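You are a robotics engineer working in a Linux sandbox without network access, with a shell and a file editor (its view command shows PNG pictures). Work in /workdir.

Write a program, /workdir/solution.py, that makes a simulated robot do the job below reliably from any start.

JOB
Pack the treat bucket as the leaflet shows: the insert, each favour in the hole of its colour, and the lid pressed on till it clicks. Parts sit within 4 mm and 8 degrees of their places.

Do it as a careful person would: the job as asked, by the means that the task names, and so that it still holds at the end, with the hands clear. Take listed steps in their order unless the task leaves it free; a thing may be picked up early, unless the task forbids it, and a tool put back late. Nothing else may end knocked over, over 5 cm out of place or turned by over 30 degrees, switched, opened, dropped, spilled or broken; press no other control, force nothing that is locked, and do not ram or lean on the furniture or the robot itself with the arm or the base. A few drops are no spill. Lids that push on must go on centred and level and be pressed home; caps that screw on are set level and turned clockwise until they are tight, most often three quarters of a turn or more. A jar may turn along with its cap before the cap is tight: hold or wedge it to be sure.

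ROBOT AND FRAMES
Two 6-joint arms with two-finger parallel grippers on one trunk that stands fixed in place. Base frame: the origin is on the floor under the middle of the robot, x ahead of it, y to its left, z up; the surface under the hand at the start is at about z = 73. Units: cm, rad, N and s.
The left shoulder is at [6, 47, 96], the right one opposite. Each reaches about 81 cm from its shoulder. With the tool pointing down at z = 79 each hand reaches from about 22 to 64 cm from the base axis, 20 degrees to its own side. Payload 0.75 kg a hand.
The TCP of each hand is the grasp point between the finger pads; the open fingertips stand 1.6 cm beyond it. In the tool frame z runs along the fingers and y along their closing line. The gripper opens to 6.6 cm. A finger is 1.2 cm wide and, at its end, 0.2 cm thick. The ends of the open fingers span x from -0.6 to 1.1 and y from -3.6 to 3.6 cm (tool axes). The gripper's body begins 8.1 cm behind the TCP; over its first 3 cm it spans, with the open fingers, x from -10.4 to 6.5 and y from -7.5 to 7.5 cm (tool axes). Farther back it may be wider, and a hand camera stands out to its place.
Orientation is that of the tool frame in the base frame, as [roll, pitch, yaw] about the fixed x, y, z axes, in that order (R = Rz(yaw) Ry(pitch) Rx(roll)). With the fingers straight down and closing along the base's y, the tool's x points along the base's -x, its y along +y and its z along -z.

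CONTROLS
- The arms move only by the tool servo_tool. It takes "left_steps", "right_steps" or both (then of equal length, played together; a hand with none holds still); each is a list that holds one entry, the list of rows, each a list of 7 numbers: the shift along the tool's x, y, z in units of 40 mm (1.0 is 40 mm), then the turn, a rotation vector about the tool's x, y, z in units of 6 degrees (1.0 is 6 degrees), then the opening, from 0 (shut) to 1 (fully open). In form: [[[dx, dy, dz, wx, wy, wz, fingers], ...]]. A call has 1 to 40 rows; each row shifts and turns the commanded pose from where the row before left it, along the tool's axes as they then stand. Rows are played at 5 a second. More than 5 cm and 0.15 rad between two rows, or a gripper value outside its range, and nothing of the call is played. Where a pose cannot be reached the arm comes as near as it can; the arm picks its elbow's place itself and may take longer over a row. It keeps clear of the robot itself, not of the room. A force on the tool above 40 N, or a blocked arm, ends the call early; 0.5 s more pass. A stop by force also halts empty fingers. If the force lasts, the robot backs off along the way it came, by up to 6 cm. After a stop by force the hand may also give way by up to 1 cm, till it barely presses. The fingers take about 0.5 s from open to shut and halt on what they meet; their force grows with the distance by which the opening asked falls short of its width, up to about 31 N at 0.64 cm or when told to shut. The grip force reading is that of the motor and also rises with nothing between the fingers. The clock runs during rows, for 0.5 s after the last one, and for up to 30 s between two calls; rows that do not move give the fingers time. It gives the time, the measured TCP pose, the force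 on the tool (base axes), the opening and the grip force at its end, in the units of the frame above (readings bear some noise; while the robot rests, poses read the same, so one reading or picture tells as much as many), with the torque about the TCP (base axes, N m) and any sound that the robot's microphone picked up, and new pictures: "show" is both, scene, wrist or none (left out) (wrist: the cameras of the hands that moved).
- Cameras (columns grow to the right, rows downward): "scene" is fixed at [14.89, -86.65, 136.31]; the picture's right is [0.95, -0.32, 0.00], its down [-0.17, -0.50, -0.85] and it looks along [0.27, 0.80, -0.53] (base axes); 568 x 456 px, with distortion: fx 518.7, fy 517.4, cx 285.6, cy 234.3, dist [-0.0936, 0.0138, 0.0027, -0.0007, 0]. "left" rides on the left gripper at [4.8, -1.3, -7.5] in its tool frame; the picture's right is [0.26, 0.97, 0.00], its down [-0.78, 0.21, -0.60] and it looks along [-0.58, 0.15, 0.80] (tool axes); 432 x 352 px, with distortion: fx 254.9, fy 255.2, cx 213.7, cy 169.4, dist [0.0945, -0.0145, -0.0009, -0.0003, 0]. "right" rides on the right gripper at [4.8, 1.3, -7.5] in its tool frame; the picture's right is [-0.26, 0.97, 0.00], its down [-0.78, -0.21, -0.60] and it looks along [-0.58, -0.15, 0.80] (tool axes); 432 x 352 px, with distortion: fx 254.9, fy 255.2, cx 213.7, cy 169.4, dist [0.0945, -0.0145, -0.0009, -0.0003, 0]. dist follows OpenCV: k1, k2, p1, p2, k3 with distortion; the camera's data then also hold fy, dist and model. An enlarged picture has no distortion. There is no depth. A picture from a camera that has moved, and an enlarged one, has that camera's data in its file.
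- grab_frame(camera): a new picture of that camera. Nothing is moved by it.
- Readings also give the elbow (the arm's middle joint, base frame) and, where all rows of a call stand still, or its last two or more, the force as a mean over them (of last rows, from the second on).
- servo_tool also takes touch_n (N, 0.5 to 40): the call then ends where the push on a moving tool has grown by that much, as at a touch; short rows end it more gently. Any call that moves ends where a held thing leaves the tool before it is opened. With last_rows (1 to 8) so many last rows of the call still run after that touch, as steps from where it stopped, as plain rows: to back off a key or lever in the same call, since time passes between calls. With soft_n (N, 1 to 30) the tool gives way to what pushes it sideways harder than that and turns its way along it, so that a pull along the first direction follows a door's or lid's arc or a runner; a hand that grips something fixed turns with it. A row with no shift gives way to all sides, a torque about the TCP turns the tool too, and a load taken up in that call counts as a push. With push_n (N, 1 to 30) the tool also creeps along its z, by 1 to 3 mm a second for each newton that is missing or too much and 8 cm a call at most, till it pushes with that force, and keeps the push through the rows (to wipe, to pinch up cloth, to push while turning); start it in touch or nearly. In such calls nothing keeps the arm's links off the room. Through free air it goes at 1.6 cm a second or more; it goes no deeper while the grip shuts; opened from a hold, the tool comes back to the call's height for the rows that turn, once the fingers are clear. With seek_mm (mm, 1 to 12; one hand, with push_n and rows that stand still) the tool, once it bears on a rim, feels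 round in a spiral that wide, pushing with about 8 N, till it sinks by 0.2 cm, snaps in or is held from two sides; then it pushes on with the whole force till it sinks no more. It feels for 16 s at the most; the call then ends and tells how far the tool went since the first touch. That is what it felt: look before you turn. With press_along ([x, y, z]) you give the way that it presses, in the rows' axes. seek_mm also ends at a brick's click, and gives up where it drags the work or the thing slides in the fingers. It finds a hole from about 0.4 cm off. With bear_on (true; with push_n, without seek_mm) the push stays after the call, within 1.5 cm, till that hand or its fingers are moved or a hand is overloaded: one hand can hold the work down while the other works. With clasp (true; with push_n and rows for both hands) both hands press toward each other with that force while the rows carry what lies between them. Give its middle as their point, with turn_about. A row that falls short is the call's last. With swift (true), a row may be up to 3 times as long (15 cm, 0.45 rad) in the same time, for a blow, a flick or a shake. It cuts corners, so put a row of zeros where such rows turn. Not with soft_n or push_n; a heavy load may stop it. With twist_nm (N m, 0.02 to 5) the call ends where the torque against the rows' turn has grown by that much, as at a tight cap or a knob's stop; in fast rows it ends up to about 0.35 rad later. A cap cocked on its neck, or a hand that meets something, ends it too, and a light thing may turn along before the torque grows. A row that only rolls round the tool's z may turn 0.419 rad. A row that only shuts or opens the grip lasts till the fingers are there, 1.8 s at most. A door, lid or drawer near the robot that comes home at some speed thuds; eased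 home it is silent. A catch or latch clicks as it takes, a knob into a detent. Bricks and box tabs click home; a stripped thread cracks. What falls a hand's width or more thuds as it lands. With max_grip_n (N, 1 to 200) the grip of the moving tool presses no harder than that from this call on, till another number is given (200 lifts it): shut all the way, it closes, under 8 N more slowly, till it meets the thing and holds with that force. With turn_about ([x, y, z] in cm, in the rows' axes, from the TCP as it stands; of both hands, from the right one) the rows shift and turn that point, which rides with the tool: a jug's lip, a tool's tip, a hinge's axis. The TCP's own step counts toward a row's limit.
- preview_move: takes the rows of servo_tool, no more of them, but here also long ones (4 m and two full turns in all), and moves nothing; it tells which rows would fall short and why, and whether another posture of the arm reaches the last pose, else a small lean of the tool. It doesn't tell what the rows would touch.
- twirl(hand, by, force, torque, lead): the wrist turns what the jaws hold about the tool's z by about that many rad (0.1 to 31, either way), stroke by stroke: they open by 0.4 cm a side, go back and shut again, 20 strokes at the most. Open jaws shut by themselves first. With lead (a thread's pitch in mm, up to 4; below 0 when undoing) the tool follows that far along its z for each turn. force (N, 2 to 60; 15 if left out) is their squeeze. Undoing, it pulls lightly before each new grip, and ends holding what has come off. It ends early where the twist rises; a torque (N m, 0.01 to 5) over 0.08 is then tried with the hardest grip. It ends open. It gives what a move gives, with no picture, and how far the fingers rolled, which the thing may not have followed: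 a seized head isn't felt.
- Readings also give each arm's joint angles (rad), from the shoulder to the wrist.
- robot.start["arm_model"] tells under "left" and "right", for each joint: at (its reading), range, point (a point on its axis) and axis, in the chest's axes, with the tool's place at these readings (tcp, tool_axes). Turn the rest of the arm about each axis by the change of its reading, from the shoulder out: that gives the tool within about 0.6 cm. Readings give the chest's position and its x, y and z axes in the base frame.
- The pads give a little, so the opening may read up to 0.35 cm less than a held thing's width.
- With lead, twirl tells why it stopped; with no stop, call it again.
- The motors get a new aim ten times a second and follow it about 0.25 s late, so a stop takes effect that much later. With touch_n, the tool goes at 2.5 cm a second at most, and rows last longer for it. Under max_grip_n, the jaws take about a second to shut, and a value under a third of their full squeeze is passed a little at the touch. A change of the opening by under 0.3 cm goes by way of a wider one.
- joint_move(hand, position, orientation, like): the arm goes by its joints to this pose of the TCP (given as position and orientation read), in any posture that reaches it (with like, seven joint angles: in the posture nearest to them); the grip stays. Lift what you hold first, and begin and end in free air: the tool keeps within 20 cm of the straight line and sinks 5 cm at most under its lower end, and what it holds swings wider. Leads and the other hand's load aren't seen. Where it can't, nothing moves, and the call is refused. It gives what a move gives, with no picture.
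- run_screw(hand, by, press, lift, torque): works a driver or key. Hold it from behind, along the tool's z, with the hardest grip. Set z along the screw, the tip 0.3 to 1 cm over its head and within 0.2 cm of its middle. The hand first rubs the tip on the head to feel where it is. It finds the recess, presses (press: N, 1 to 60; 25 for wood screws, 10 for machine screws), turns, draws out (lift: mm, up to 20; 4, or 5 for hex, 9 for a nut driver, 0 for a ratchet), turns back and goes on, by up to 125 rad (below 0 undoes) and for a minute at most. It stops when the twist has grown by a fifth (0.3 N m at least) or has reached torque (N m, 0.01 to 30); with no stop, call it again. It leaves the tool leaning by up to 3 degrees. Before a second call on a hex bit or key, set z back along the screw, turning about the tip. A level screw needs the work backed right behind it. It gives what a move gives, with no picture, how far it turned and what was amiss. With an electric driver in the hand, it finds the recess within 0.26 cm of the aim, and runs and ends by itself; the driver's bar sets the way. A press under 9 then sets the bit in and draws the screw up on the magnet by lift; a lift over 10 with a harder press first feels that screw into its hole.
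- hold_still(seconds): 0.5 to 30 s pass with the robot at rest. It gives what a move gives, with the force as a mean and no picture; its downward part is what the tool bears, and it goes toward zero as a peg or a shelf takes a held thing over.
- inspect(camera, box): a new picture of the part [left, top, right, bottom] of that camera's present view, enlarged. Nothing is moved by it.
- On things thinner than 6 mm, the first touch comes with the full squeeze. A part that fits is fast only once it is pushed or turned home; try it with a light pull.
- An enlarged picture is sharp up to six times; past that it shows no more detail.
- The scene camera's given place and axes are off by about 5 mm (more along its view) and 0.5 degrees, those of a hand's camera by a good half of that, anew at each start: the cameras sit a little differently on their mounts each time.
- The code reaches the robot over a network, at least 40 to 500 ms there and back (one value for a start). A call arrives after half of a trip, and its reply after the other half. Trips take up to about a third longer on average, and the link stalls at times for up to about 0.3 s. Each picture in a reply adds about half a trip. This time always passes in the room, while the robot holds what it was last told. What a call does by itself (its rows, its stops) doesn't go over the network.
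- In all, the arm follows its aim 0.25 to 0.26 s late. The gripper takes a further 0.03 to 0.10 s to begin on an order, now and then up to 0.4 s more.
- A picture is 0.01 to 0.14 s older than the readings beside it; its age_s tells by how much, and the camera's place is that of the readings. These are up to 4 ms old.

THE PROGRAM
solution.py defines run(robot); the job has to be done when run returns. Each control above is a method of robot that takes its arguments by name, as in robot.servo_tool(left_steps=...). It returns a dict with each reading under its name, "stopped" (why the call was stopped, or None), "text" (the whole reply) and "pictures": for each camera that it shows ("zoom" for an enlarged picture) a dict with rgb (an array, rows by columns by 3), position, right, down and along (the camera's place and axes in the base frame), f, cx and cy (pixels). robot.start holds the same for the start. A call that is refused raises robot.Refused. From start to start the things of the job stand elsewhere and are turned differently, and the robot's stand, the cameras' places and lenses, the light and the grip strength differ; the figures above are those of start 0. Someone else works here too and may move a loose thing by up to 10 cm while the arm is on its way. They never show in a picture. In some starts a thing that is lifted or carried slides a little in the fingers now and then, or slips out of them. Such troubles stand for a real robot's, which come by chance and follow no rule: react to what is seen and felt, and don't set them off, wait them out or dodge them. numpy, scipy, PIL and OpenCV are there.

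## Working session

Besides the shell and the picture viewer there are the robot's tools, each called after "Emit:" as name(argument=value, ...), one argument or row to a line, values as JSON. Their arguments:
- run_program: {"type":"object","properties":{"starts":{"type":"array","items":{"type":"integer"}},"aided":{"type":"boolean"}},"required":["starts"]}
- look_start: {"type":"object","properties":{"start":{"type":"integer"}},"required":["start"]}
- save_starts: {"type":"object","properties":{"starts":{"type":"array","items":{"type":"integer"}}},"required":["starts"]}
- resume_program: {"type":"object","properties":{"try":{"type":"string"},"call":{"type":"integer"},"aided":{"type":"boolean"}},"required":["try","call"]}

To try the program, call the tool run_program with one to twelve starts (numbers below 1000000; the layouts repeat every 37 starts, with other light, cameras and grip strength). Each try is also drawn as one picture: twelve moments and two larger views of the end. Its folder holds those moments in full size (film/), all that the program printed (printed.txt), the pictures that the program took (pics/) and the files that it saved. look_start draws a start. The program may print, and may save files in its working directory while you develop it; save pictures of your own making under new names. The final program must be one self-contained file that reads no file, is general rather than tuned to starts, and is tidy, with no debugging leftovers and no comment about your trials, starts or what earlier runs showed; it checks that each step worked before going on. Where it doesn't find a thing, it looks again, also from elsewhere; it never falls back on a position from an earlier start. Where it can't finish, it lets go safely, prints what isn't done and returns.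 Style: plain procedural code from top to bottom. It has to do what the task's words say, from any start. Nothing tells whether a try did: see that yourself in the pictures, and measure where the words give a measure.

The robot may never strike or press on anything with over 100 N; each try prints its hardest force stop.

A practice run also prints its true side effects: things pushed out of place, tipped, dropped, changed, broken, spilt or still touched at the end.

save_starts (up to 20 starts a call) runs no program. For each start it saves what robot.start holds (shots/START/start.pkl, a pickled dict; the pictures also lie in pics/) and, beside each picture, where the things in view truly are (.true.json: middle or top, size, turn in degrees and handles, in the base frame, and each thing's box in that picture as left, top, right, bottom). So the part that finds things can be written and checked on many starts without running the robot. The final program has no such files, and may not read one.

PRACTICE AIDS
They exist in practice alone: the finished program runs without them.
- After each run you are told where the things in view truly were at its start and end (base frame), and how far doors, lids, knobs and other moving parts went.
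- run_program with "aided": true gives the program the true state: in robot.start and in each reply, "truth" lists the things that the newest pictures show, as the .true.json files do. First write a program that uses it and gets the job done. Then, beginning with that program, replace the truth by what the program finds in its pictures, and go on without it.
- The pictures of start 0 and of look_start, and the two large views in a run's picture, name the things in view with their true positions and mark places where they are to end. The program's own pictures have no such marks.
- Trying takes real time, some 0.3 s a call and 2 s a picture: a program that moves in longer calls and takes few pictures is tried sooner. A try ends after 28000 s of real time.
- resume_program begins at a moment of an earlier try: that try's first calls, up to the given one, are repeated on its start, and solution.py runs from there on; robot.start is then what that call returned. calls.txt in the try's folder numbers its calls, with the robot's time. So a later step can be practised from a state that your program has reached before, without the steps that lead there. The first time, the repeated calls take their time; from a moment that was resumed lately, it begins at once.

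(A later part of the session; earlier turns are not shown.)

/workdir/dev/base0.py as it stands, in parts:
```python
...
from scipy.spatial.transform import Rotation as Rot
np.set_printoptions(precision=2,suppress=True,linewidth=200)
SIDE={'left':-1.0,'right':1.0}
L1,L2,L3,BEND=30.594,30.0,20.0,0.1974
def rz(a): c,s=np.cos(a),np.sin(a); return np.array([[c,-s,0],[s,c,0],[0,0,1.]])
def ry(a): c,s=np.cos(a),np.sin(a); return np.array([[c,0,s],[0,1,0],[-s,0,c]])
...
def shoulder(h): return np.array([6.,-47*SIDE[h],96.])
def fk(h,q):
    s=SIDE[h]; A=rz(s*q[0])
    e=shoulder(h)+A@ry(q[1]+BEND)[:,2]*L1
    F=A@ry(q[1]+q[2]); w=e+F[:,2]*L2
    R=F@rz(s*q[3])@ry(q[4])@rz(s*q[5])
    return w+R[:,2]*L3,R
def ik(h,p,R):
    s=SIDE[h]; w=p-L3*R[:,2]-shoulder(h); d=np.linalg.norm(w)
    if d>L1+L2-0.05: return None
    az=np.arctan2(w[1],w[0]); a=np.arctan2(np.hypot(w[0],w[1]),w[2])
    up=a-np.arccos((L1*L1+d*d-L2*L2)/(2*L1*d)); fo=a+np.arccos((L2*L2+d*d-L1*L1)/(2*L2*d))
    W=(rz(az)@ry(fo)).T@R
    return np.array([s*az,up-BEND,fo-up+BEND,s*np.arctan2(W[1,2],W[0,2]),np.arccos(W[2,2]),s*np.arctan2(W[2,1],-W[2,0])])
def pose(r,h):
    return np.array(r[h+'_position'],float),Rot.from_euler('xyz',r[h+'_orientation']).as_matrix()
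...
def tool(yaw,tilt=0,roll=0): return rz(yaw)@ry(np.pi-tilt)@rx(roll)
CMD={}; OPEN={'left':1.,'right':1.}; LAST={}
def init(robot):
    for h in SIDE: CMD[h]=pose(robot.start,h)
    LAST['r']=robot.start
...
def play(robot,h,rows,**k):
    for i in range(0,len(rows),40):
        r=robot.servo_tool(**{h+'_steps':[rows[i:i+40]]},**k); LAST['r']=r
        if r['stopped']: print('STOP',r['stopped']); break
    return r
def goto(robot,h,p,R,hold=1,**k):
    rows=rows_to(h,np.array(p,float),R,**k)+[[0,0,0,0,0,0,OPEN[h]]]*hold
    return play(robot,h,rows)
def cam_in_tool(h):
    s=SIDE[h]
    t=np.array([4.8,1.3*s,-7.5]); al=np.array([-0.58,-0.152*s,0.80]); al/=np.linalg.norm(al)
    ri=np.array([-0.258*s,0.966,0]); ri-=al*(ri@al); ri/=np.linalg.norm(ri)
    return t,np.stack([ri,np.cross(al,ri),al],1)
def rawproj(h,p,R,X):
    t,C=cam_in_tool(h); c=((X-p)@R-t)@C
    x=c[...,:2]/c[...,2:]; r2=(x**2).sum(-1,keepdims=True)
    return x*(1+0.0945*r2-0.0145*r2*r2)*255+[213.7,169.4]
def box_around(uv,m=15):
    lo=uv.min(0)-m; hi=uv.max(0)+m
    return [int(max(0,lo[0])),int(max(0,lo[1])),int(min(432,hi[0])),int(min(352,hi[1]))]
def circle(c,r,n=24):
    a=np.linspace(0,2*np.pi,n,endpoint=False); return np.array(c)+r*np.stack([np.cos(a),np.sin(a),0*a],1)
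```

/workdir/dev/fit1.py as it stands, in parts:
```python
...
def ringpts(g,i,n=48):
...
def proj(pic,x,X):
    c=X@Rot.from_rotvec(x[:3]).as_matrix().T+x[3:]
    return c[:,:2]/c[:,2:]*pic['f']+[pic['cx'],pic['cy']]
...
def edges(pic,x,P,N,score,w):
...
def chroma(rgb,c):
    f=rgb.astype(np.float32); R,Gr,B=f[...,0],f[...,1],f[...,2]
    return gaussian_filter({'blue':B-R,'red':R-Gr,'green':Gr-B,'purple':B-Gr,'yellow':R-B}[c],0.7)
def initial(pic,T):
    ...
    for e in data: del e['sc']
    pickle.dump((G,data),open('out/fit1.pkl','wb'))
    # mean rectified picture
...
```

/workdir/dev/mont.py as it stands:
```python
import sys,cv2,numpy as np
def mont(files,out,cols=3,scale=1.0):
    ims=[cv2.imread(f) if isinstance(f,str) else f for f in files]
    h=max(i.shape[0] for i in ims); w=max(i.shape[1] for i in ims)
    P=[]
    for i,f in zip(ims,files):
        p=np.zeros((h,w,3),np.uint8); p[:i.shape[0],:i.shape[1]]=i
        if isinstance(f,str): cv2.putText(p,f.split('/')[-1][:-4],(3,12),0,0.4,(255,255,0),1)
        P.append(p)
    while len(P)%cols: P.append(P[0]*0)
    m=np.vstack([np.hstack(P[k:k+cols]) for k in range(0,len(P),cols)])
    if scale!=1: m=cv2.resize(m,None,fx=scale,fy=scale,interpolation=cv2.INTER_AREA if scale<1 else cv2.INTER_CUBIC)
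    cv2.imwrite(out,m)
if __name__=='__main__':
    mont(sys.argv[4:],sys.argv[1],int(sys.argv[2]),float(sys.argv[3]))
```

```bash
cd /workdir; cat > dev/err2.py <<'E'
import sys; sys.path.insert(0,'dev')
from base0 import *
from scipy.optimize import least_squares
G,data=pickle.load(open('out/fit1b.pkl','rb'))
k=4.6/4.567
def frames(h,q):
    s=SIDE[h]; A=rz(s*q[0]); S=shoulder(h)
    e=S+A@ry(q[1]+BEND)[:,2]*L1
    F=A@ry(q[1]+q[2]); w=e+F[:,2]*L2
    F4=F@rz(s*q[3]); F5=F4@ry(q[4]); R=F5@rz(s*q[5])
    return [S,S,e,w,w,w],[s*A[:,2],A[:,1],A[:,1],s*F[:,2],F4[:,1],s*R[:,2]],w+R[:,2]*L3,R
def torque(h,q):
    P,A,p,R=frames(h,q)
    masses=[(0.8,(P[1]+P[2]*2)/3,1),(0.75,(P[2]+P[3])/2,2),(0.75,P[3]+R[:,2]*8-R[:,0]*0.7,5)]
    t=np.zeros(6)
    for m,c,last in masses:
        for j in range(last+1): t[j]+=A[j]@np.cross((c-P[j])/100,[0,0,-9.81*m])
    return t
def qexact(e):
    return ik(e['h'],*pose(e['r'],e['h']))
def model(e,x,use):
    h=e['h']; q=e['q']; tq=e['tq']
    dq=x[0:6]+x[6:12]*tq*use['comp']+x[12:18]*e['sg']*use['back']
    p,R=fk(h,q+dq)
    Rb=Rot.from_rotvec(x[28:31]*use['base']).as_matrix()
    p=shoulder(h)+Rb@(p-shoulder(h))+x[31:34]*use['base']; R=Rb@R
    t,C=e['mount']; t=t+x[18:21]; C=C@Rot.from_rotvec(x[21:24]).as_matrix()
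    cp=p+R@t; CR=R@C
    Ro=rz(np.radians(e['T']['yaw']+90)+x[27]); po=np.array(e['T']['centre'])+x[24:27]
    Rco=Rot.from_rotvec(e['x'][:3]).as_matrix()
    return np.r_[(cp+CR@e['x'][3:]*k-po),np.degrees(Rot.from_matrix(CR@Rco@Ro.T).as_rotvec())*0.5]
sig=np.r_[[0.05]*6,[0.05]*6,[0.02]*6,[0.3]*3,[0.006]*3,0.03,0.03,1,0.006,[0.02]*3,[0.5]*3]
if __name__=='__main__':
  for use in [dict(comp=0,back=0,base=0),dict(comp=1,back=0,base=0),dict(comp=1,back=1,base=0),dict(comp=1,back=0,base=1)]:
   print(use)
   for run in ['006_start5','006_start42','006_start9']:
    for h in ['left','right']:
      D=[e for e in data if e['run']==run and e['h']==h]
      m=(np.mean([e['mount'][0] for e in D],0),Rot.from_matrix([e['mount'][1] for e in D]).mean().as_matrix())
      prev=None
      for e in D:
          e['q']=qexact(e); e['tq']=torque(h,e['q']); e['mount']=m; e['sg']=np.sign(e['q']-prev) if prev is not None else np.zeros(6); prev=e['q']
      r=least_squares(lambda x:np.r_[np.concatenate([model(e,x,use) for e in D])/0.05,x/sig],np.zeros(34),loss='soft_l1')
      res=np.array([model(e,r.x,use) for e in D]); x=r.x
      print(run,h,'rms',res.std(0),'off',np.degrees(x[:6]),'comp',np.degrees(x[6:12]) if use['comp'] else '', 'back',np.degrees(x[12:18]) if use['back'] else '','mount',x[18:21],np.degrees(x[21:24]),'z %.2f'%x[26], (np.degrees(x[28:31]),x[31:34]) if use['base'] else '')
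E
sed -i 's/linewidth=200/linewidth=250/' dev/base0.py; python3 dev/err2.py
```

```text
{'comp': 0, 'back': 0, 'base': 0}
006_start5 left rms [ 2.32  0.61  3.45  5.39 14.26  4.56] off [-1.25  0.16 -0.17  1.45  2.43  0.74] comp  back  mount [ 0.11 -0.19  0.1 ] [-0.19 -0.11 -0.08] z -0.57 
006_start5 right rms [0.03 0.02 0.03 0.03 0.03 0.03] off [ 0.69  0.05 -0.07 -2.43  0.28  2.57] comp  back  mount [-0.73 -0.23  0.71] [-0.14  0.17  0.19] z -0.56 
006_start42 left rms [ 2.28  0.62  3.58  5.01 14.7   4.31] off [-1.14  0.17 -0.21  1.45  2.53  0.82] comp  back  mount [-0.31  0.    0.11] [-0.09 -0.07 -0.06] z -0.54 
006_start42 right rms [0.03 0.02 0.03 0.04 0.04 0.03] off [ 0.7   0.05 -0.15 -2.44  0.39  2.24] comp  back  mount [-0.25  0.02  0.03] [-0.08  0.23  0.19] z -0.49 
006_start9 left rms [0.02 0.02 0.03 0.03 0.04 0.03] off [-1.28 -0.03 -0.21  3.66  0.8  -0.35] comp  back  mount [-0.09 -0.19  0.04] [-0.17  0.    0.03] z -0.48 
006_start9 right rms [0.03 0.02 0.04 0.04 0.02 0.03] off [-0.28  0.2  -0.33 -0.53  1.67  1.98] comp  back  mount [-0.6  -0.22  0.78] [-0.02  0.22  0.21] z -0.59 
{'comp': 1, 'back': 0, 'base': 0}
006_start5 left rms [ 2.33  0.61  3.45  5.4  14.26  4.56] off [-1.21  0.51 -0.74  1.44  2.45  0.74] comp [ 0.   -0.03  0.11 -0.15 -0.06 -0.75] back  mount [ 0.1  -0.18  0.13] [-0.19 -0.12 -0.08] z -0.61 
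006_start5 right rms [0.03 0.02 0.03 0.02 0.03 0.02] off [ 0.75  0.41  0.55 -2.41  0.12  2.55] comp [ 0.   -0.03 -0.21  0.44  0.74  0.29] back  mount [-0.75 -0.23  0.96] [-0.18  0.16  0.17] z -0.89 
006_start42 left rms [ 2.29  0.62  3.58  5.01 14.71  4.31] off [-1.19  0.6  -0.75  1.44  2.61  0.79] comp [-0.   -0.04  0.08 -0.12 -0.32 -0.74] back  mount [-0.33  0.02  0.1 ] [-0.1  -0.07 -0.06] z -0.53 
006_start42 right rms [0.03 0.02 0.03 0.02 0.03 0.03] off [ 0.74  0.37  0.23 -2.42  0.24  2.22] comp [-0.   -0.03 -0.13  0.68  0.62  1.37] back  mount [-0.28  0.02  0.32] [-0.13  0.21  0.17] z -0.85 
006_start9 left rms [0.02 0.02 0.03 0.03 0.04 0.03] off [-1.31 -0.17 -0.52  3.66  0.75 -0.35] comp [-0.    0.01  0.12 -0.08  0.14  0.06] back  mount [-0.09 -0.19  0.04] [-0.16 -0.    0.03] z -0.49 
006_start9 right rms [0.03 0.03 0.04 0.03 0.02 0.03] off [-0.22  0.87 -0.18 -0.49  1.57  1.9 ] comp [ 0.   -0.05 -0.11  0.46 -0.02  1.43] back  mount [-0.63 -0.22  0.92] [-0.07  0.19  0.19] z -0.88 
{'comp': 1, 'back': 1, 'base': 0}
006_start5 left rms [ 2.32  0.61  3.45  5.4  14.26  4.57] off [-1.23  0.56 -0.9   1.46  2.46  0.67] comp [ 0.   -0.04  0.15 -0.19 -0.22 -0.28] back [-0.03  0.01  0.01 -0.01 -0.02 -0.04] mount [ 0.09 -0.17  0.1 ] [-0.18 -0.12 -0.08] z -0.58 
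006_start5 right rms [0.03 0.02 0.03 0.02 0.03 0.02] off [ 0.74  0.41  0.74 -2.4   0.16  2.53] comp [ 0.   -0.03 -0.28  0.38  0.74  0.31] back [-0.    0.01  0.01 -0.01 -0.01  0.  ] mount [-0.74 -0.23  0.94] [-0.17  0.15  0.17] z -0.86 
006_start42 left rms [ 2.28  0.62  3.58  5.01 14.71  4.31] off [-1.21  0.68 -0.85  1.45  2.63  0.74] comp [-0.   -0.05  0.09 -0.28 -0.47  0.04] back [-0.04  0.03  0.02 -0.02  0.   -0.05] mount [-0.34  0.02  0.07] [-0.08 -0.06 -0.05] z -0.49 
006_start42 right rms [0.03 0.02 0.03 0.02 0.03 0.03] off [ 0.74  0.4   0.3  -2.41  0.25  2.2 ] comp [ 0.   -0.03 -0.16  0.6   0.63  1.1 ] back [-0.01  0.01  0.01 -0.01 -0.    0.02] mount [-0.27  0.02  0.3 ] [-0.13  0.21  0.17] z -0.83 
006_start9 left rms [0.02 0.02 0.03 0.03 0.04 0.03] off [-1.33 -0.22 -0.1   3.67  0.73 -0.36] comp [ 0.    0.02  0.01  0.02  0.14 -0.02] back [ 0.   -0.01 -0.03  0.02 -0.02 -0.  ] mount [-0.08 -0.19  0.04] [-0.17  0.    0.03] z -0.49 
006_start9 right rms [0.03 0.03 0.04 0.03 0.02 0.03] off [-0.23  0.82 -0.24 -0.48  1.55  1.89] comp [ 0.   -0.05 -0.08  0.53 -0.05  0.22] back [ 0.01 -0.01 -0.01  0.01 -0.01  0.03] mount [-0.63 -0.21  0.94] [-0.07  0.19  0.19] z -0.90 
{'comp': 1, 'back': 0, 'base': 1}
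006_start5 left rms [ 2.26  0.77  3.46  6.96 13.56  4.56] off [11.9   0.07 -0.4   1.4   2.31  0.73] comp [ 0.    0.02  0.16  0.22  0.15 -0.82] back  mount [ 0.13 -0.19  0.13] [-0.17 -0.11 -0.07] z -0.51 (array([-0.22, -0.01, -0.48]), array([10.34,  5.28,  0.12]))
006_start5 right rms [0.02 0.02 0.02 0.02 0.02 0.02] off [ 0.66 -0.33  0.98 -2.53  0.22  2.44] comp [ 0.   -0.01 -0.28  0.07  0.54 -0.55] back  mount [-0.69 -0.24  0.78] [-0.23  0.13  0.15] z -0.51 (array([-0.23,  0.34,  0.1 ]), array([0.09, 0.19, 0.12]))
006_start42 left rms [ 2.25  0.7   3.59  6.32 14.18  4.31] off [ 8.18  0.01 -0.42  1.38  2.5   0.77] comp [-0.    0.    0.13 -0.03 -0.17 -0.95] back  mount [-0.3   0.01  0.07] [-0.09 -0.04 -0.04] z -0.41 (array([-0.07,  0.1 , -0.47]), array([7.43, 3.98, 0.1 ]))
006_start42 right rms [0.02 0.02 0.02 0.02 0.02 0.02] off [ 0.69 -0.55  0.69 -2.56  0.36  2.1 ] comp [-0.   -0.   -0.21  0.22  0.41  0.11] back  mount [-0.2   0.02  0.13] [-0.2   0.17  0.15] z -0.45 (array([-0.32,  0.42,  0.11]), array([0.13, 0.2 , 0.1 ]))
006_start9 left rms [0.02 0.02 0.03 0.02 0.03 0.02] off [-0.96  0.36 -0.8   3.64  0.73 -0.35] comp [-0.   -0.01  0.14  0.15  0.23  0.02] back  mount [-0.12 -0.19  0.13] [-0.15  0.01  0.04] z -0.48 (array([-0.17, -0.09,  0.15]), array([0.03, 0.39, 0.11]))
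006_start9 right rms [0.02 0.02 0.02 0.02 0.02 0.03] off [ 0.04 -0.19  0.24 -0.67  1.69  1.79] comp [ 0.   -0.02 -0.16 -0.03 -0.12 -0.3 ] back  mount [-0.54 -0.23  0.75] [-0.15  0.16  0.16] z -0.48 (array([-0.35,  0.49,  0.01]), array([0.32, 0.12, 0.11]))
```

```bash
cd /workdir; python3 - <<'E'
import sys; sys.path.insert(0,'dev')
from mont import mont
mont([f'shots/{s}/pics/000_left.png' for s in [1,2,3,5,6,7,8,9,10,12,13,15,16,17,18,19,21,25,27,28,30,32,33,34]],'out/m.png',6,0.72)
E
```

```text
(no output)
```

View /workdir/out/m.png

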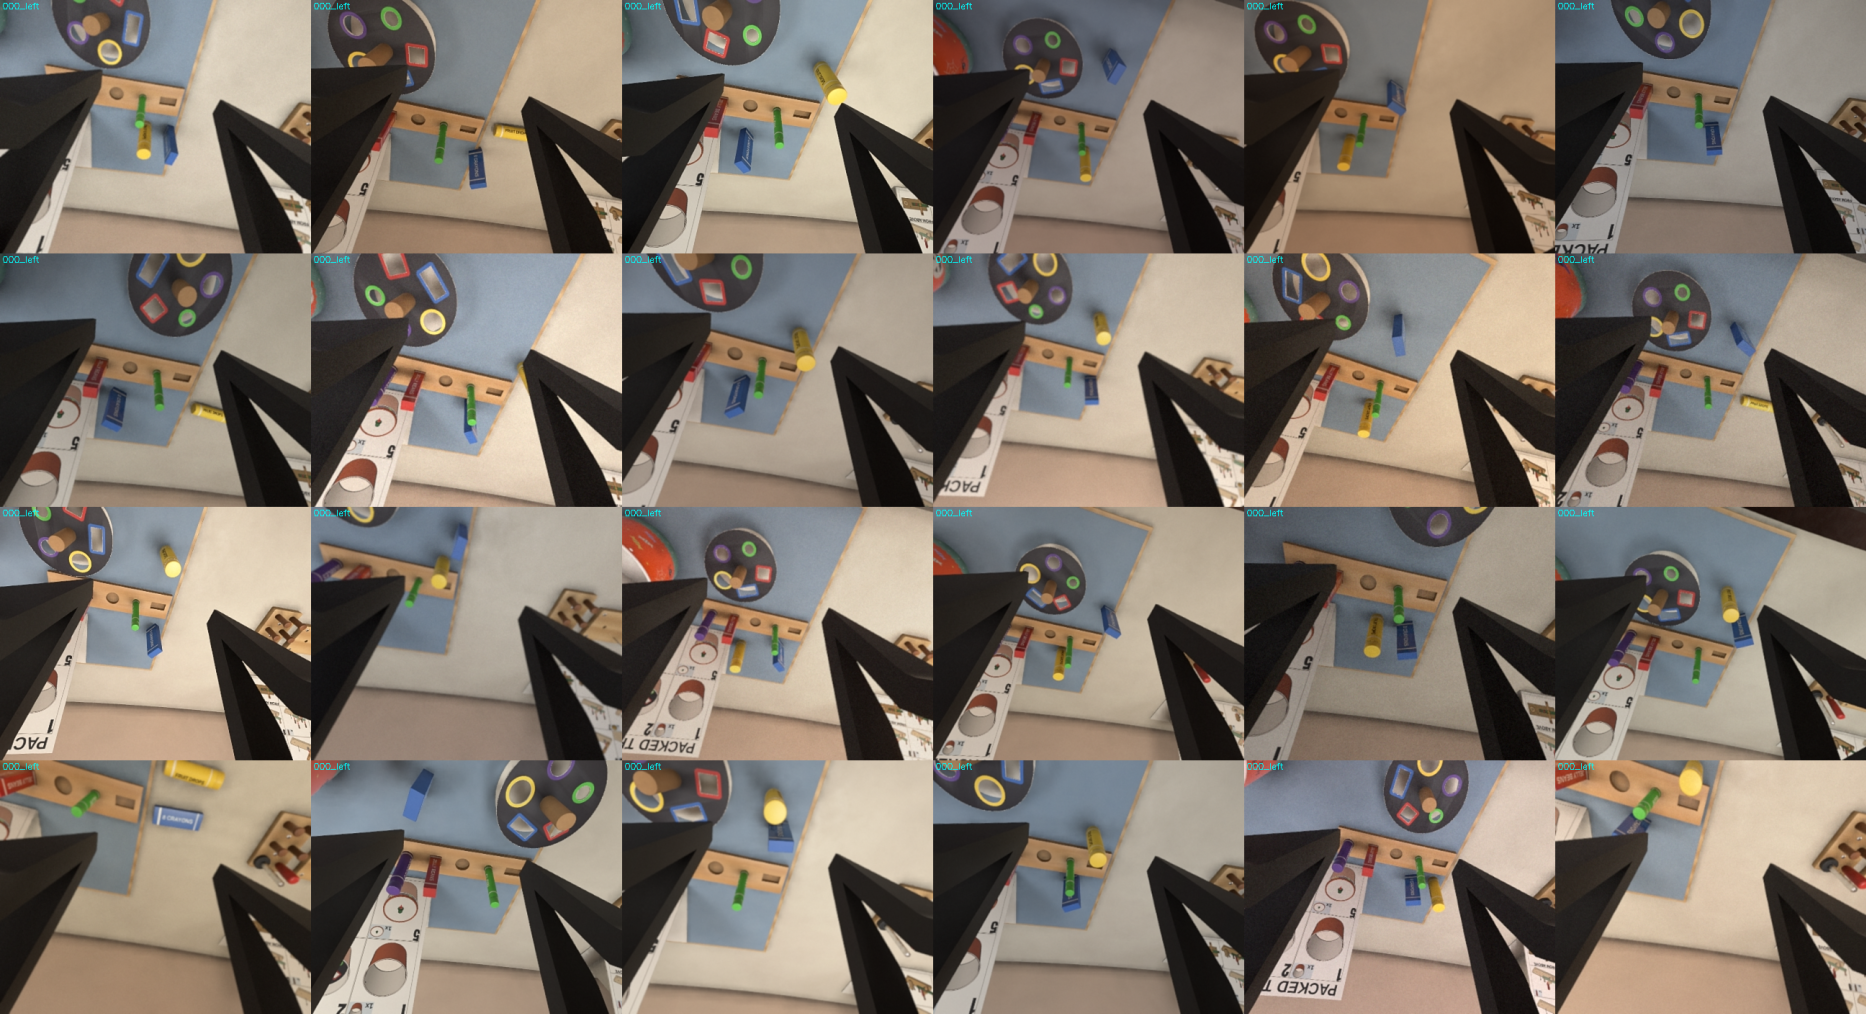

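```bash
cd /workdir; cat > dev/exp2.py <<'E'
def aim(h,c,rng,dist=(24,36),tilt=(-0.1,0.7),roll=1.8,zmin=95,xmax=48,azs=0.5,v=(-0.35,0)):
    for _ in range(5000):
        az=np.arctan2(*(c-shoulder(h))[[1,0]])
        R=rz(az+rng.uniform(-azs,azs))@ry(np.pi-rng.uniform(*tilt))@rz(rng.uniform(-roll,roll))
        t,C=cam_in_tool(h)
        d=np.array([rng.uniform(-0.05,0.05),rng.uniform(*v),1]); d*=rng.uniform(*dist)/np.linalg.norm(d)
        p=c-R@(C@d+t)
        q=ik(h,p,R)
        if q is None or p[2]<zmin or p[0]<16 or p[0]>xmax or q[2]<0.55 or not 0.4<q[4]<2.0 or abs(q[5])>2.6: continue
        return p,R
    return None
def run(robot):
    init(robot); rng=np.random.default_rng(2)
    T={t['name']:t for t in robot.start['truth']}
    log=[]; fr=[]
    def shot(h,tag,pts,m=20):
        r=LAST['r']; pm,Rm=pose(r,h)
        box=box_around(rawproj(h,pm,Rm,pts),m) if pts is not None else [0,0,432,352]
        z=robot.inspect(camera=h,box=box)
        log.append(dict(h=h,tag=tag,r={k:v for k,v in r.items() if k!='pictures'},pic=z['pictures']['zoom']))
    c=np.array(T['card insert']['centre']); c[2]=79.5
    ring=circle(c,7.4)
    for h,o in (('left','right'),('right','left')):
        s=shoulder(o); goto(robot,o,[30,s[1]*0.9,108],tool(0))
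        for n in range(9):
            goto(robot,h,*aim(h,c,rng),hold=2); shot(h,'insert',ring,25)
        names=['sweet tube','glow stick','jelly bean box','bubble tube','crayon box'] if h=='left' else ['treat bucket','bucket lid']
        for nm in names:
            cc=np.array(T[nm]['centre']); sz=np.array(T[nm]['size'])
            pts=np.vstack([circle(cc+[0,0,sz[2]/2*k],sz[0]/2) for k in(-1,1)])
            for k in range(3):
                a=aim(h,cc,rng,dist=(20,30),tilt=(0.2,0.5),roll=0.2,zmin=91,xmax=52,azs=1.2,v=(-0.2,0.1)) if h=='left' else aim(h,cc,rng,dist=(32,45),tilt=(0,0.3*k+0.05),roll=0.3,zmin=97,azs=1.0,v=(-0.4,-0.1))
                if a is None: continue
                goto(robot,h,CMD[h][0]*[1,1,0]+[0,0,max(CMD[h][0][2],97)],CMD[h][1],hold=0)
                goto(robot,h,*a,hold=2); shot(h,nm,pts,14)
                if nm=='bucket lid': shot(h,'knob',np.vstack([circle(cc+[0,0,2*k],2) for k in(-1,1)]),18)
        if h=='left':
            goto(robot,h,[36,22,104],tool(0),hold=2)
            for yaw,g in [(0.355,1),(0.355+np.pi/2,1),(0.355+np.pi/2,0.4),(0.355+np.pi/2,0)]:
                goto(robot,h,[30,22,100],tool(yaw),hold=4,grip=g)
                pm,Rm=pose(LAST['r'],h); S=robot.start['pictures']['scene']
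                def sp(X):
                    d=X-S['position']; return np.c_[d@S['right'],d@S['down']]/(d@S['along'])[:,None]*S['f']+[S['cx'],S['cy']]
                uv=sp(np.vstack([circle(pm+[0,0,z],11) for z in(-2,22)])); lo=uv.min(0); hi=uv.max(0)
                z=robot.inspect(camera='scene',box=[int(max(0,lo[0])),int(max(0,lo[1])),int(min(568,hi[0])),int(min(456,hi[1]))])
                log.append(dict(h=h,tag='scene',r={k:v for k,v in LAST['r'].items() if k!='pictures'},pic=z['pictures']['zoom']))
                shot(h,'fingers',None)
            goto(robot,h,[30,22,104],tool(0),grip=1)
    h='right'
    for p,tl in [([30,-25,100],0),([36,-15,100],0),([42,-8,100],0.15),([46,0,98],0.6)]:
        az=np.arctan2(p[1]+47,p[0]-6); R=tool(az,tl); goto(robot,h,p,R,hold=2); q0=ik(h,np.array(p,float),R)
        for amp in [0.04,-0.04,0.04,0.044,0.048,0.0,-0.004,-0.008,-0.012]:
            q=q0+amp*np.array([1,1,-1,1,1,1]); r=goto(robot,h,*fk(h,q),hold=0,step=1.0)
            q1=ik(h,*pose(r,h)); r=play(robot,h,[[0,0,0,0,0,0,1]]); q2=ik(h,*pose(r,h))
            fr.append((q,amp,q1,q2))
    pickle.dump(dict(log=log,truth=T,start=robot.start,fr=fr),open('log.pkl','wb'))
E
cat dev/base0.py dev/exp2.py > solution.py
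```

```text
(no output)
```

Emit:
run_program(
  starts=[11],
  aided=true,
)

```text
start 11: the program ran to its end; ended at 241 s after 194 calls; force stops 0; side effects: none; picture: runs/007_start11/film.png
truly, at the start (base frame, cm): treat bucket middle [41.2, -13.4, 81.1], turned -88.0 degrees; card insert middle [34.7, 10.4, 79.9], turned 144.0 degrees; bubble tube middle [51.3, 2.2, 79.8], turned -88.0 degrees; sweet tube middle [58.6, 12.9, 79.3], turned 85.0 degrees; crayon box middle [54.0, -4.6, 79.1], turned 44.0 degrees; jelly bean box middle [51.1, 8.0, 79.5], turned -88.0 degrees; glow stick middle [50.7, 19.6, 80.0], turned -88.0 degrees; bucket lid middle [41.1, -43.4, 75.8], turned 30.0 degrees; favour holder middle [50.9, 14.0, 74.5], turned -88.0 degrees; bucket kit board middle [49.2, -13.2, 73.4], turned -88.0 degrees
truly, at the end (base frame, cm): treat bucket middle [41.2, -13.4, 81.1], turned -88.0 degrees; card insert middle [34.7, 10.4, 79.9], turned 144.0 degrees; bubble tube middle [51.3, 2.2, 79.8], turned -88.0 degrees; sweet tube middle [58.6, 12.9, 79.3], turned 85.0 degrees; crayon box middle [54.0, -4.6, 79.1], turned 44.0 degrees; jelly bean box middle [51.1, 8.0, 79.5], turned -88.0 degrees; glow stick middle [50.7, 19.6, 80.0], turned -88.0 degrees; bucket lid middle [41.1, -43.4, 75.8], turned 30.0 degrees; bucket kit board middle [49.2, -13.2, 73.4], turned -88.0 degrees; favour holder middle [50.9, 14.0, 74.5], turned -88.0 degrees; leaflet middle [67.6, -12.6, 87.2], turned -88.0 degrees; winding peg middle [46.5, 57.8, 76.1], turned -90.0 degrees; winding peg middle [51.0, 57.8, 76.1], turned -90.0 degrees; winding peg middle [51.0, 62.2, 76.1], turned -90.0 degrees
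```

```bash
cd /workdir; python3 - <<'E'
import sys; sys.path.insert(0,'dev')
from mont import mont
import pickle,glob,numpy as np
np.set_printoptions(precision=1,suppress=True,linewidth=200)
L=pickle.load(open('runs/007_start11/log.pkl','rb'))
mont([e['pic']['rgb'][...,::-1] for e in L['log'] if e['tag'] in ['sweet tube','glow stick','jelly bean box','bubble tube','crayon box']],'out/m.png',5,0.9)
mont([e['pic']['rgb'][...,::-1] for e in L['log'] if e['tag'] in ['treat bucket','bucket lid','knob']],'out/m2.png',3,1)
mont([e['pic']['rgb'][...,::-1] for e in L['log'] if e['tag'] in ['scene']]+[e['pic']['rgb'][...,::-1] for e in L['log'] if e['tag'] in ['fingers']],'out/m3.png',4,0.85)
for q,amp,q1,q2 in L['fr']: print(amp,1000*(q-q1),1000*(q-q2))
E
```

```text
0.04 [ 5.8  4.1 -4.5  1.2  2.8  5.3] [ 5.6  3.6 -3.2  1.2  2.1  5.1]
-0.04 [ -4.8 -10.4  13.8  -8.9 -12.   -0.6] [ -4.3 -10.   13.3  -8.9 -12.   -0.2]
0.04 [  4.2  15.4 -14.   -0.7   5.1   4.2] [  5.   11.5 -10.7  -2.8   2.8   5.3]
0.044 [ 2.5 12.8 -9.9 -0.1  3.   3.8] [ 2.5 10.  -7.4 -0.2  1.3  4.7]
0.048 [ 3.6 11.4 -9.7  1.5  3.3  6.1] [ 3.4 11.2 -9.4  1.5  3.3  5.9]
0.0 [  1.9 -12.6   9.6  -8.7  -4.1   7.4] [  1.  -12.3   8.6  -3.6  -3.3   5.4]
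-0.004 [  0.3 -13.8   9.4  -7.7  -2.7   4.7] [  0.3 -13.8   9.4  -7.7  -2.7   4.7]
-0.008 [  4.6 -14.8  11.8  -8.4  -7.    8.3] [  3.7 -12.4   9.4  -4.3  -5.    6.6]
-0.012 [  1.9 -11.    8.2  -8.4  -6.1   4.7] [  1.9 -10.6   7.4  -8.4  -5.7   4.8]
0.04 [ 3.2  6.5 -5.7  1.8 -1.5  6.7] [ 3.7  6.3 -5.4 -0.1 -1.5  7.2]
-0.04 [  1.  -24.5  18.1  -6.9 -13.3  -2.4] [  1.2 -24.2  17.8  -6.9 -13.2  -2.2]
0.04 [ 2.4  6.1 -4.7  3.7 -2.1  3.7] [ 3.4  5.4 -3.4 -0.2 -2.6  5. ]
0.044 [ 4.6  9.5 -7.9  3.7  2.   6.1] [ 4.4  9.3 -7.3  3.7  1.5  6. ]
0.048 [  5.6  13.4 -10.7   0.5   5.2   6.5] [ 3.9 10.1 -8.1  0.3  1.   6.6]
0.0 [ -1.  -24.5  12.   -5.7  -6.5  -1.4] [ -1.7 -23.8  10.   -1.6  -5.2  -0.6]
-0.004 [  0.2 -24.2  12.3  -5.6  -8.1  -0.7] [  0.4 -23.9  12.2  -5.5  -8.3  -0.5]
-0.008 [ -2.4 -18.9   5.2  -1.3  -1.3  -2.2] [ -1.3 -18.4   4.5  -2.3  -1.1  -1. ]
-0.012 [  0.  -16.6   4.   -6.4   0.7   0.3] [  0.3 -16.1   3.2  -6.4   0.9   0.6]
0.04 [-1.4  4.9 -6.4  3.3  3.2 -1.7] [-1.7  4.9 -6.   3.3  2.8 -2. ]
-0.04 [ -1.  -31.7  22.1  -3.7 -11.7  -0. ] [ -1.  -30.   19.1  -3.8  -8.3  -0.1]
0.04 [ 4.4  5.9 -6.8 -3.4  0.6  3.6] [ 4.3  5.6 -6.2 -3.4  0.4  3.5]
0.044 [ 2.6  4.4 -7.3  2.2 -0.1 -0.5] [ 2.5  4.  -6.3  2.2 -0.7 -0.7]
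0.048 [ 1.9  5.8 -6.2  4.6  0.7 -1.2] [ 1.7  5.8 -6.1  4.6  0.7 -1.5]
0.0 [ -0.4 -31.6  27.1  -7.9 -21.5   2.7] [ -0.5 -28.2  20.4  -6.9 -15.3   2.5]
-0.004 [ -2.2 -28.9  16.   -3.2 -12.2   1.9] [ -2.  -28.8  16.3  -2.2 -12.5   1.9]
-0.008 [ -4.7 -25.2  12.5  -3.4  -9.3  -1.1] [ -4.1 -23.4   9.3  -3.5  -5.8  -0.6]
-0.012 [ -1.2 -27.7  13.9  -7.3 -12.2   1.3] [ -0.6 -25.9  11.4  -7.4  -9.4   1.9]
0.04 [ 1.7  7.3 -6.3 -0.  -2.4  4.9] [ 1.8  6.6 -6.2 -1.4 -0.8  6. ]
-0.04 [ -1.6 -27.   14.7  -7.8 -11.9   3.5] [ -1.2 -26.5  14.1  -7.  -11.7   4.8]
0.04 [ -2.   -0.1   3.9   4.9 -11.1  -1.8] [ -2.2  -0.5   4.5   2.5 -11.1  -2.2]
0.044 [-0.2  0.3  3.   7.2 -8.1 -3.1] [ 0.2 -0.3  4.3  4.5 -6.7 -0.8]
0.048 [ 0.5  0.4  4.4  4.9 -9.8 -2.6] [  0.1   0.2   5.    2.6 -10.1  -1.4]
0.0 [ -0.1 -33.   23.3 -13.1 -19.4   5.9] [ -0.8 -30.4  16.8  -8.  -12.4   2.9]
-0.004 [ -3.9 -34.   20.8 -10.1 -16.8   0.1] [ -3.6 -33.8  21.2 -10.3 -17.4   0.4]
-0.008 [ -3.4 -31.9  19.  -10.2 -10.1   1.4] [ -3.1 -31.8  19.1 -10.4 -10.4   1.8]
-0.012 [ -4.8 -33.5  23.2  -5.3 -15.6  -0.5] [ -5.  -31.1  22.1  -5.1 -14.8  -0.9]
```

View /workdir/out/m.png

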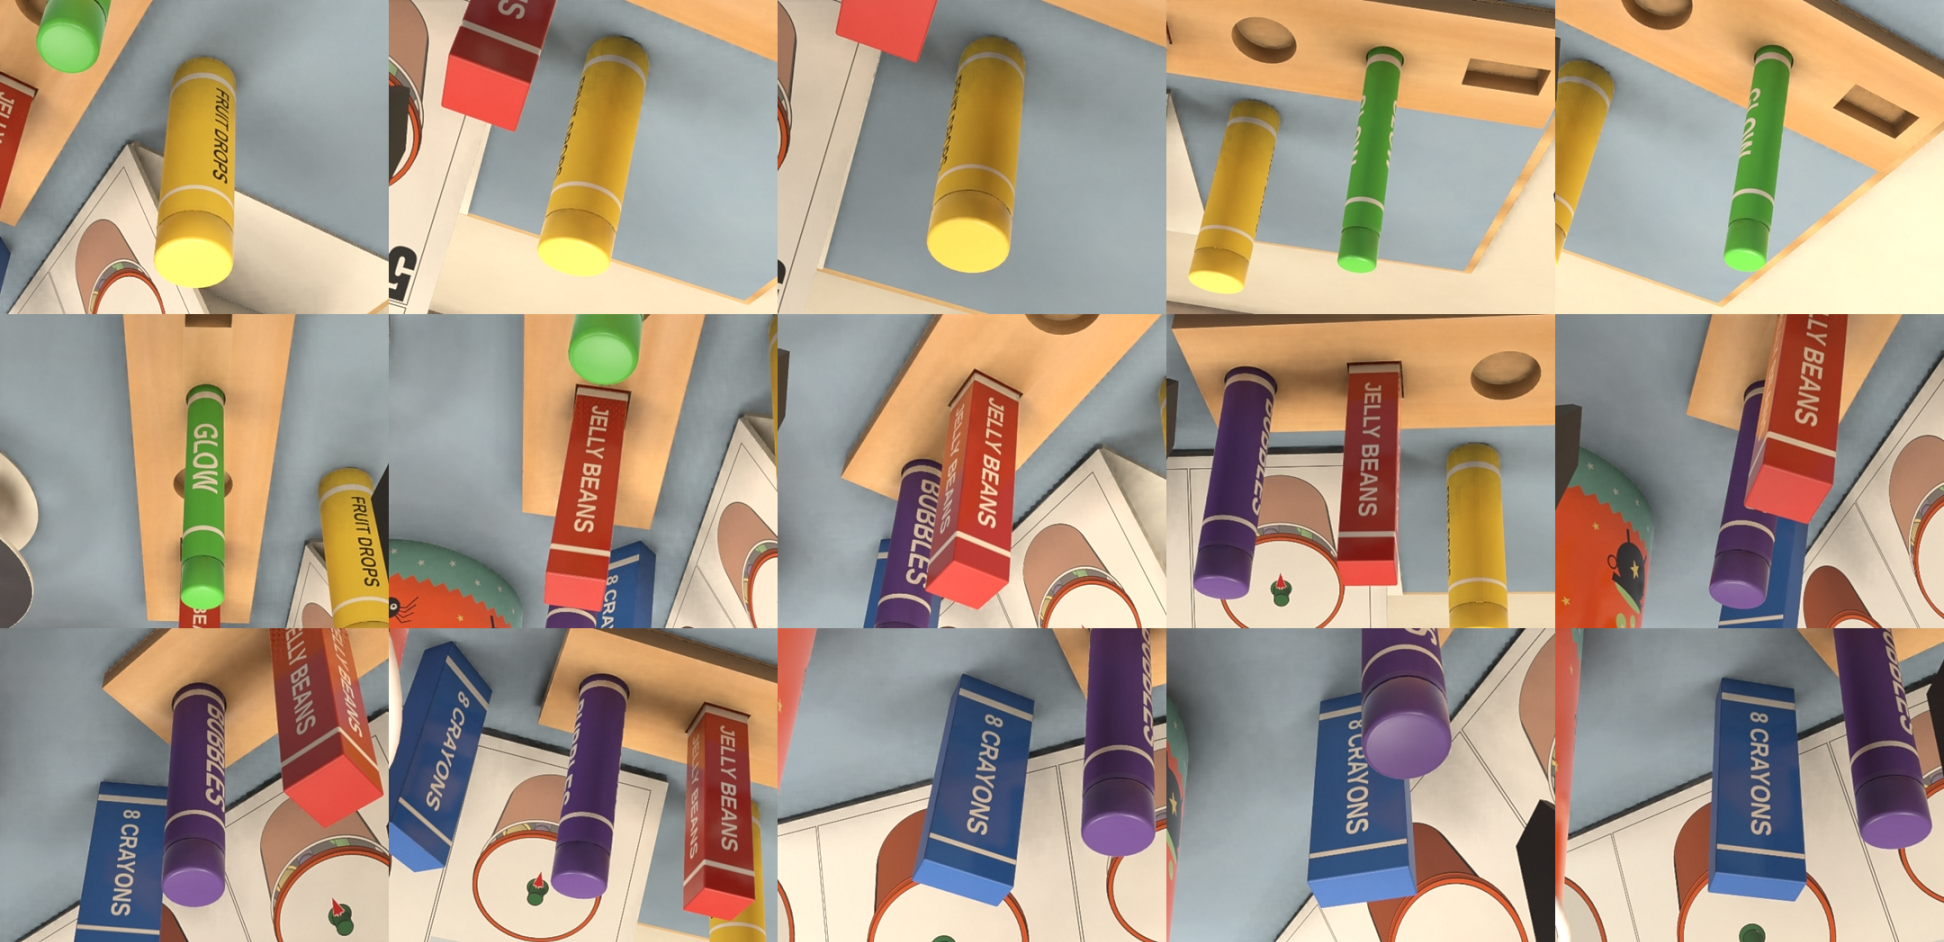

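View /workdir/out/m2.png

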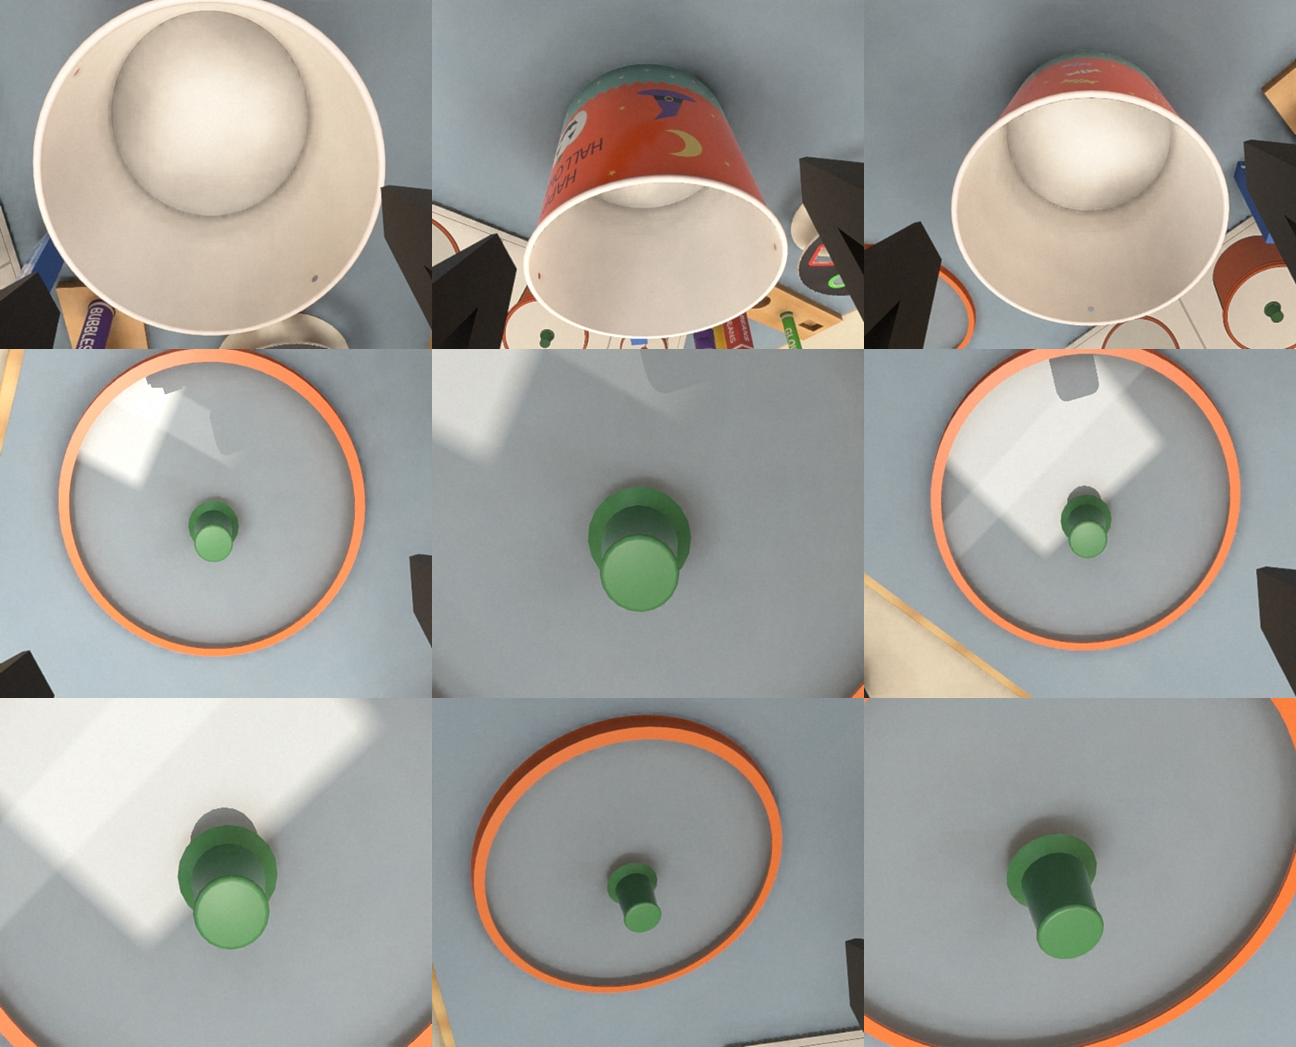

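View /workdir/out/m3.png

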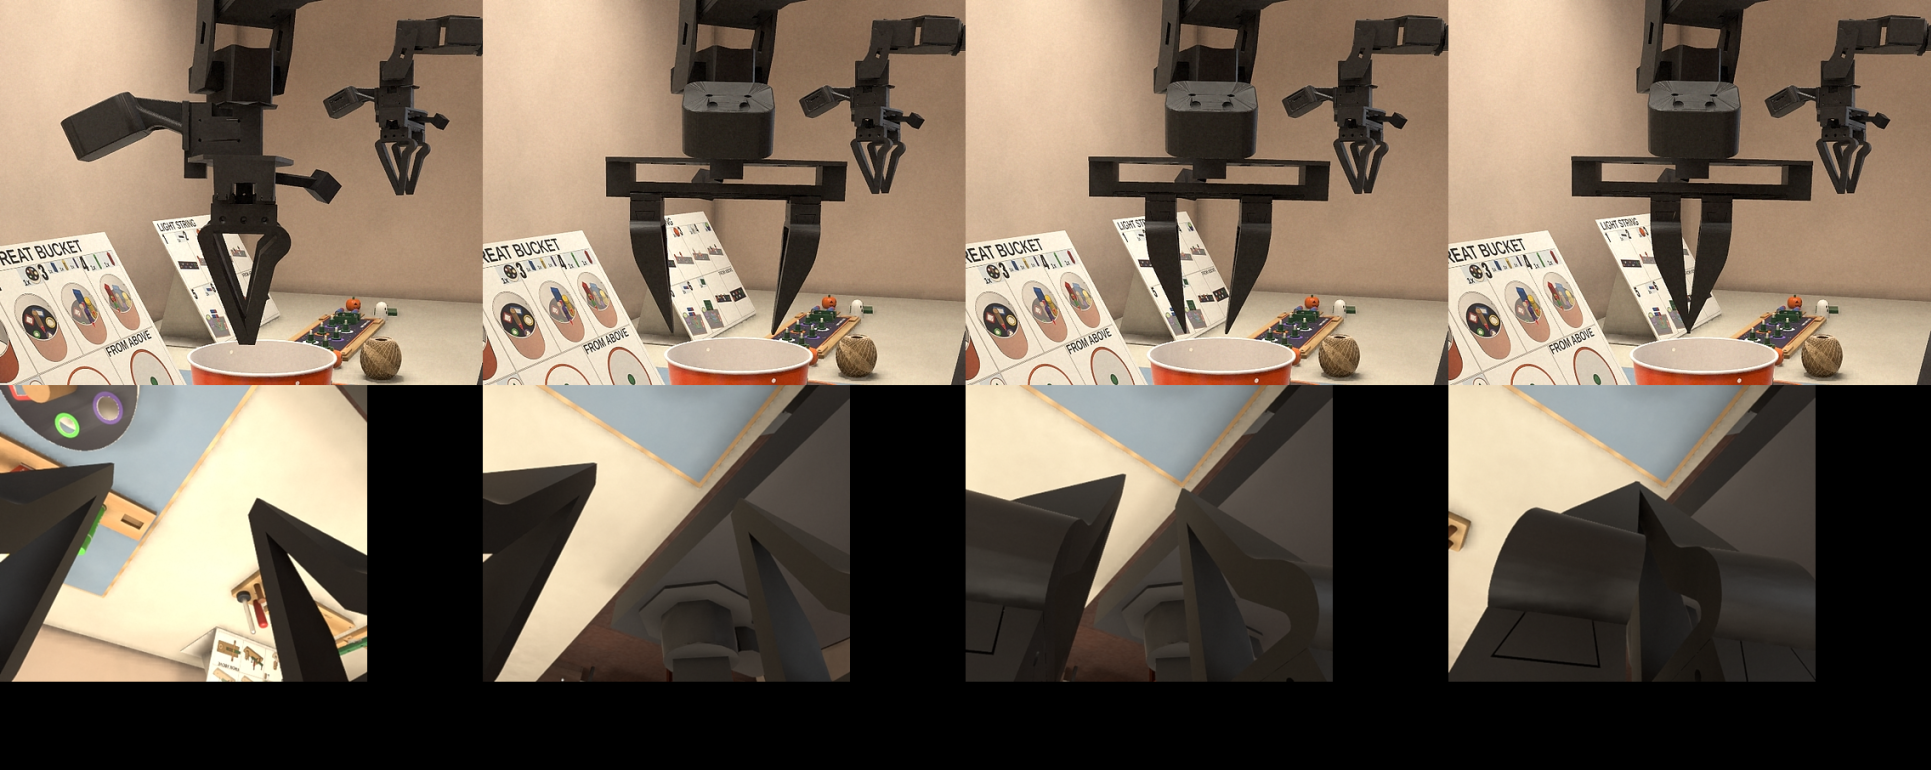

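```bash
cd /workdir; cat > dev/grip.py <<'E'
import sys; sys.path.insert(0,'dev')
from base0 import *
import fit1, err2
from scipy.optimize import least_squares
L=pickle.load(open('runs/007_start11/log.pkl','rb'))
G,_=pickle.load(open('out/fit1.pkl','rb')); fit1.G[:]=G
M=[fit1.ringpts(G,i) for i in range(5)]; PP=np.vstack([m[0] for m in M])
CAL={}
for h in SIDE:
    D=[e for e in L['log'] if e['h']==h and e['tag']=='insert']
    p,R=pose(L['start'],h); pic=L['start']['pictures'][h]; C=np.stack([pic['right'],pic['down'],pic['along']],1)
    mount=(R.T@(pic['position']-p),Rot.from_matrix(R.T@C).as_matrix())
    for e in D:
        e['T']=L['truth']['card insert']; e['x']=fit1.initial(e['pic'],e['T']); sc=[fit1.chroma(e['pic']['rgb'],c) for c in fit1.ORDER]
        for w in [10,6,4,3]:
            o=[fit1.edges(e['pic'],e['x'],*M[i],sc[i],w) for i in range(5)]
            u,n,ok=[np.concatenate([a[k] for a in o]) for k in range(3)]
            e['x']=least_squares(lambda x:((fit1.proj(e['pic'],x,PP)-u)*n).sum(1)[ok],e['x'],loss='cauchy',f_scale=w/6).x
        e['q']=err2.qexact(e); e['tq']=np.zeros(6); e['sg']=np.zeros(6); e['mount']=mount
    use=dict(comp=0,back=0,base=0)
    r=least_squares(lambda x:np.r_[np.concatenate([err2.model(e,x,use) for e in D])/0.05,x/err2.sig],np.zeros(34),loss='soft_l1'); x=r.x
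    print(h,np.array([err2.model(e,x,use) for e in D]).std(0),np.degrees(x[:6]),x[18:21],x[26])
    CAL[h]=(x[:6],mount[0]+x[18:21],mount[1]@Rot.from_rotvec(x[21:24]).as_matrix())
for e in L['log']:
    h=e['h']; p,R=fk(h,ik(h,*pose(e['r'],h))+CAL[h][0]); e['tool']=(p,R); e['cam']=(p+R@CAL[h][1],R@CAL[h][2])
pickle.dump(L,open('out/geo.pkl','wb'))
out=[]
S=[e for e in L['log'] if e['tag']=='scene']
for e,ax in zip(S,[0,1,1,1]):
    if len(out)==3: break
    p,R=e['tool']; pic=e['pic']; k=30
    g=np.mgrid[-21:3:24j*k,(-12.5 if ax==0 else -9):9:(21.5j if ax==0 else 18j)*k]; X=np.zeros(g[0].shape+(3,)); X[...,2]=g[0]; X[...,ax]=g[1]
    d=X@R.T+p-pic['position']; u=np.stack([d@pic['right'],d@pic['down']],-1)/(d@pic['along'])[...,None]*pic['f']+[pic['cx'],pic['cy']]
    im=cv2.remap(pic['rgb'],u.astype(np.float32),None,cv2.INTER_CUBIC); im=(255*(im/255.)**0.6).astype(np.uint8)
    x0=g[1][0,0]
    for z in range(-20,3,2): cv2.line(im,(0,int((z+21)*k)),(1000,int((z+21)*k)),(0,255,255),1); cv2.putText(im,str(z),(0,int((z+21)*k)),0,0.45,(255,0,0),1)
    for x in range(-12,10,2): cv2.line(im,(int((x-x0)*k),0),(int((x-x0)*k),1000),(0,255,255),1); cv2.putText(im,str(x),(int((x-x0)*k),12),0,0.45,(255,0,0),1)
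    print(e['r']['left_grip_width'],R.T@(pic['position']-p))
    out.append(im)
cv2.imwrite('out/m.png',np.hstack(out)[...,::-1])
E
python3 dev/grip.py
```

```text
left [0.02 0.02 0.02 0.03 0.04 0.01] [ 0.51  0.29 -0.32 -1.25  0.21  0.2 ] [ 0.13 -0.21 -0.16] -0.5418528292900424
right [0.02 0.02 0.03 0.03 0.01 0.02] [-0.31  0.33 -0.42  0.08  1.09  3.06] [0.09 0.06 0.33] -0.5362753820509731
6.6 [ 0.68 48.77 -8.11]
6.6 [-48.66   0.41  -8.27]
2.6 [-48.63   0.4   -8.2 ]
```

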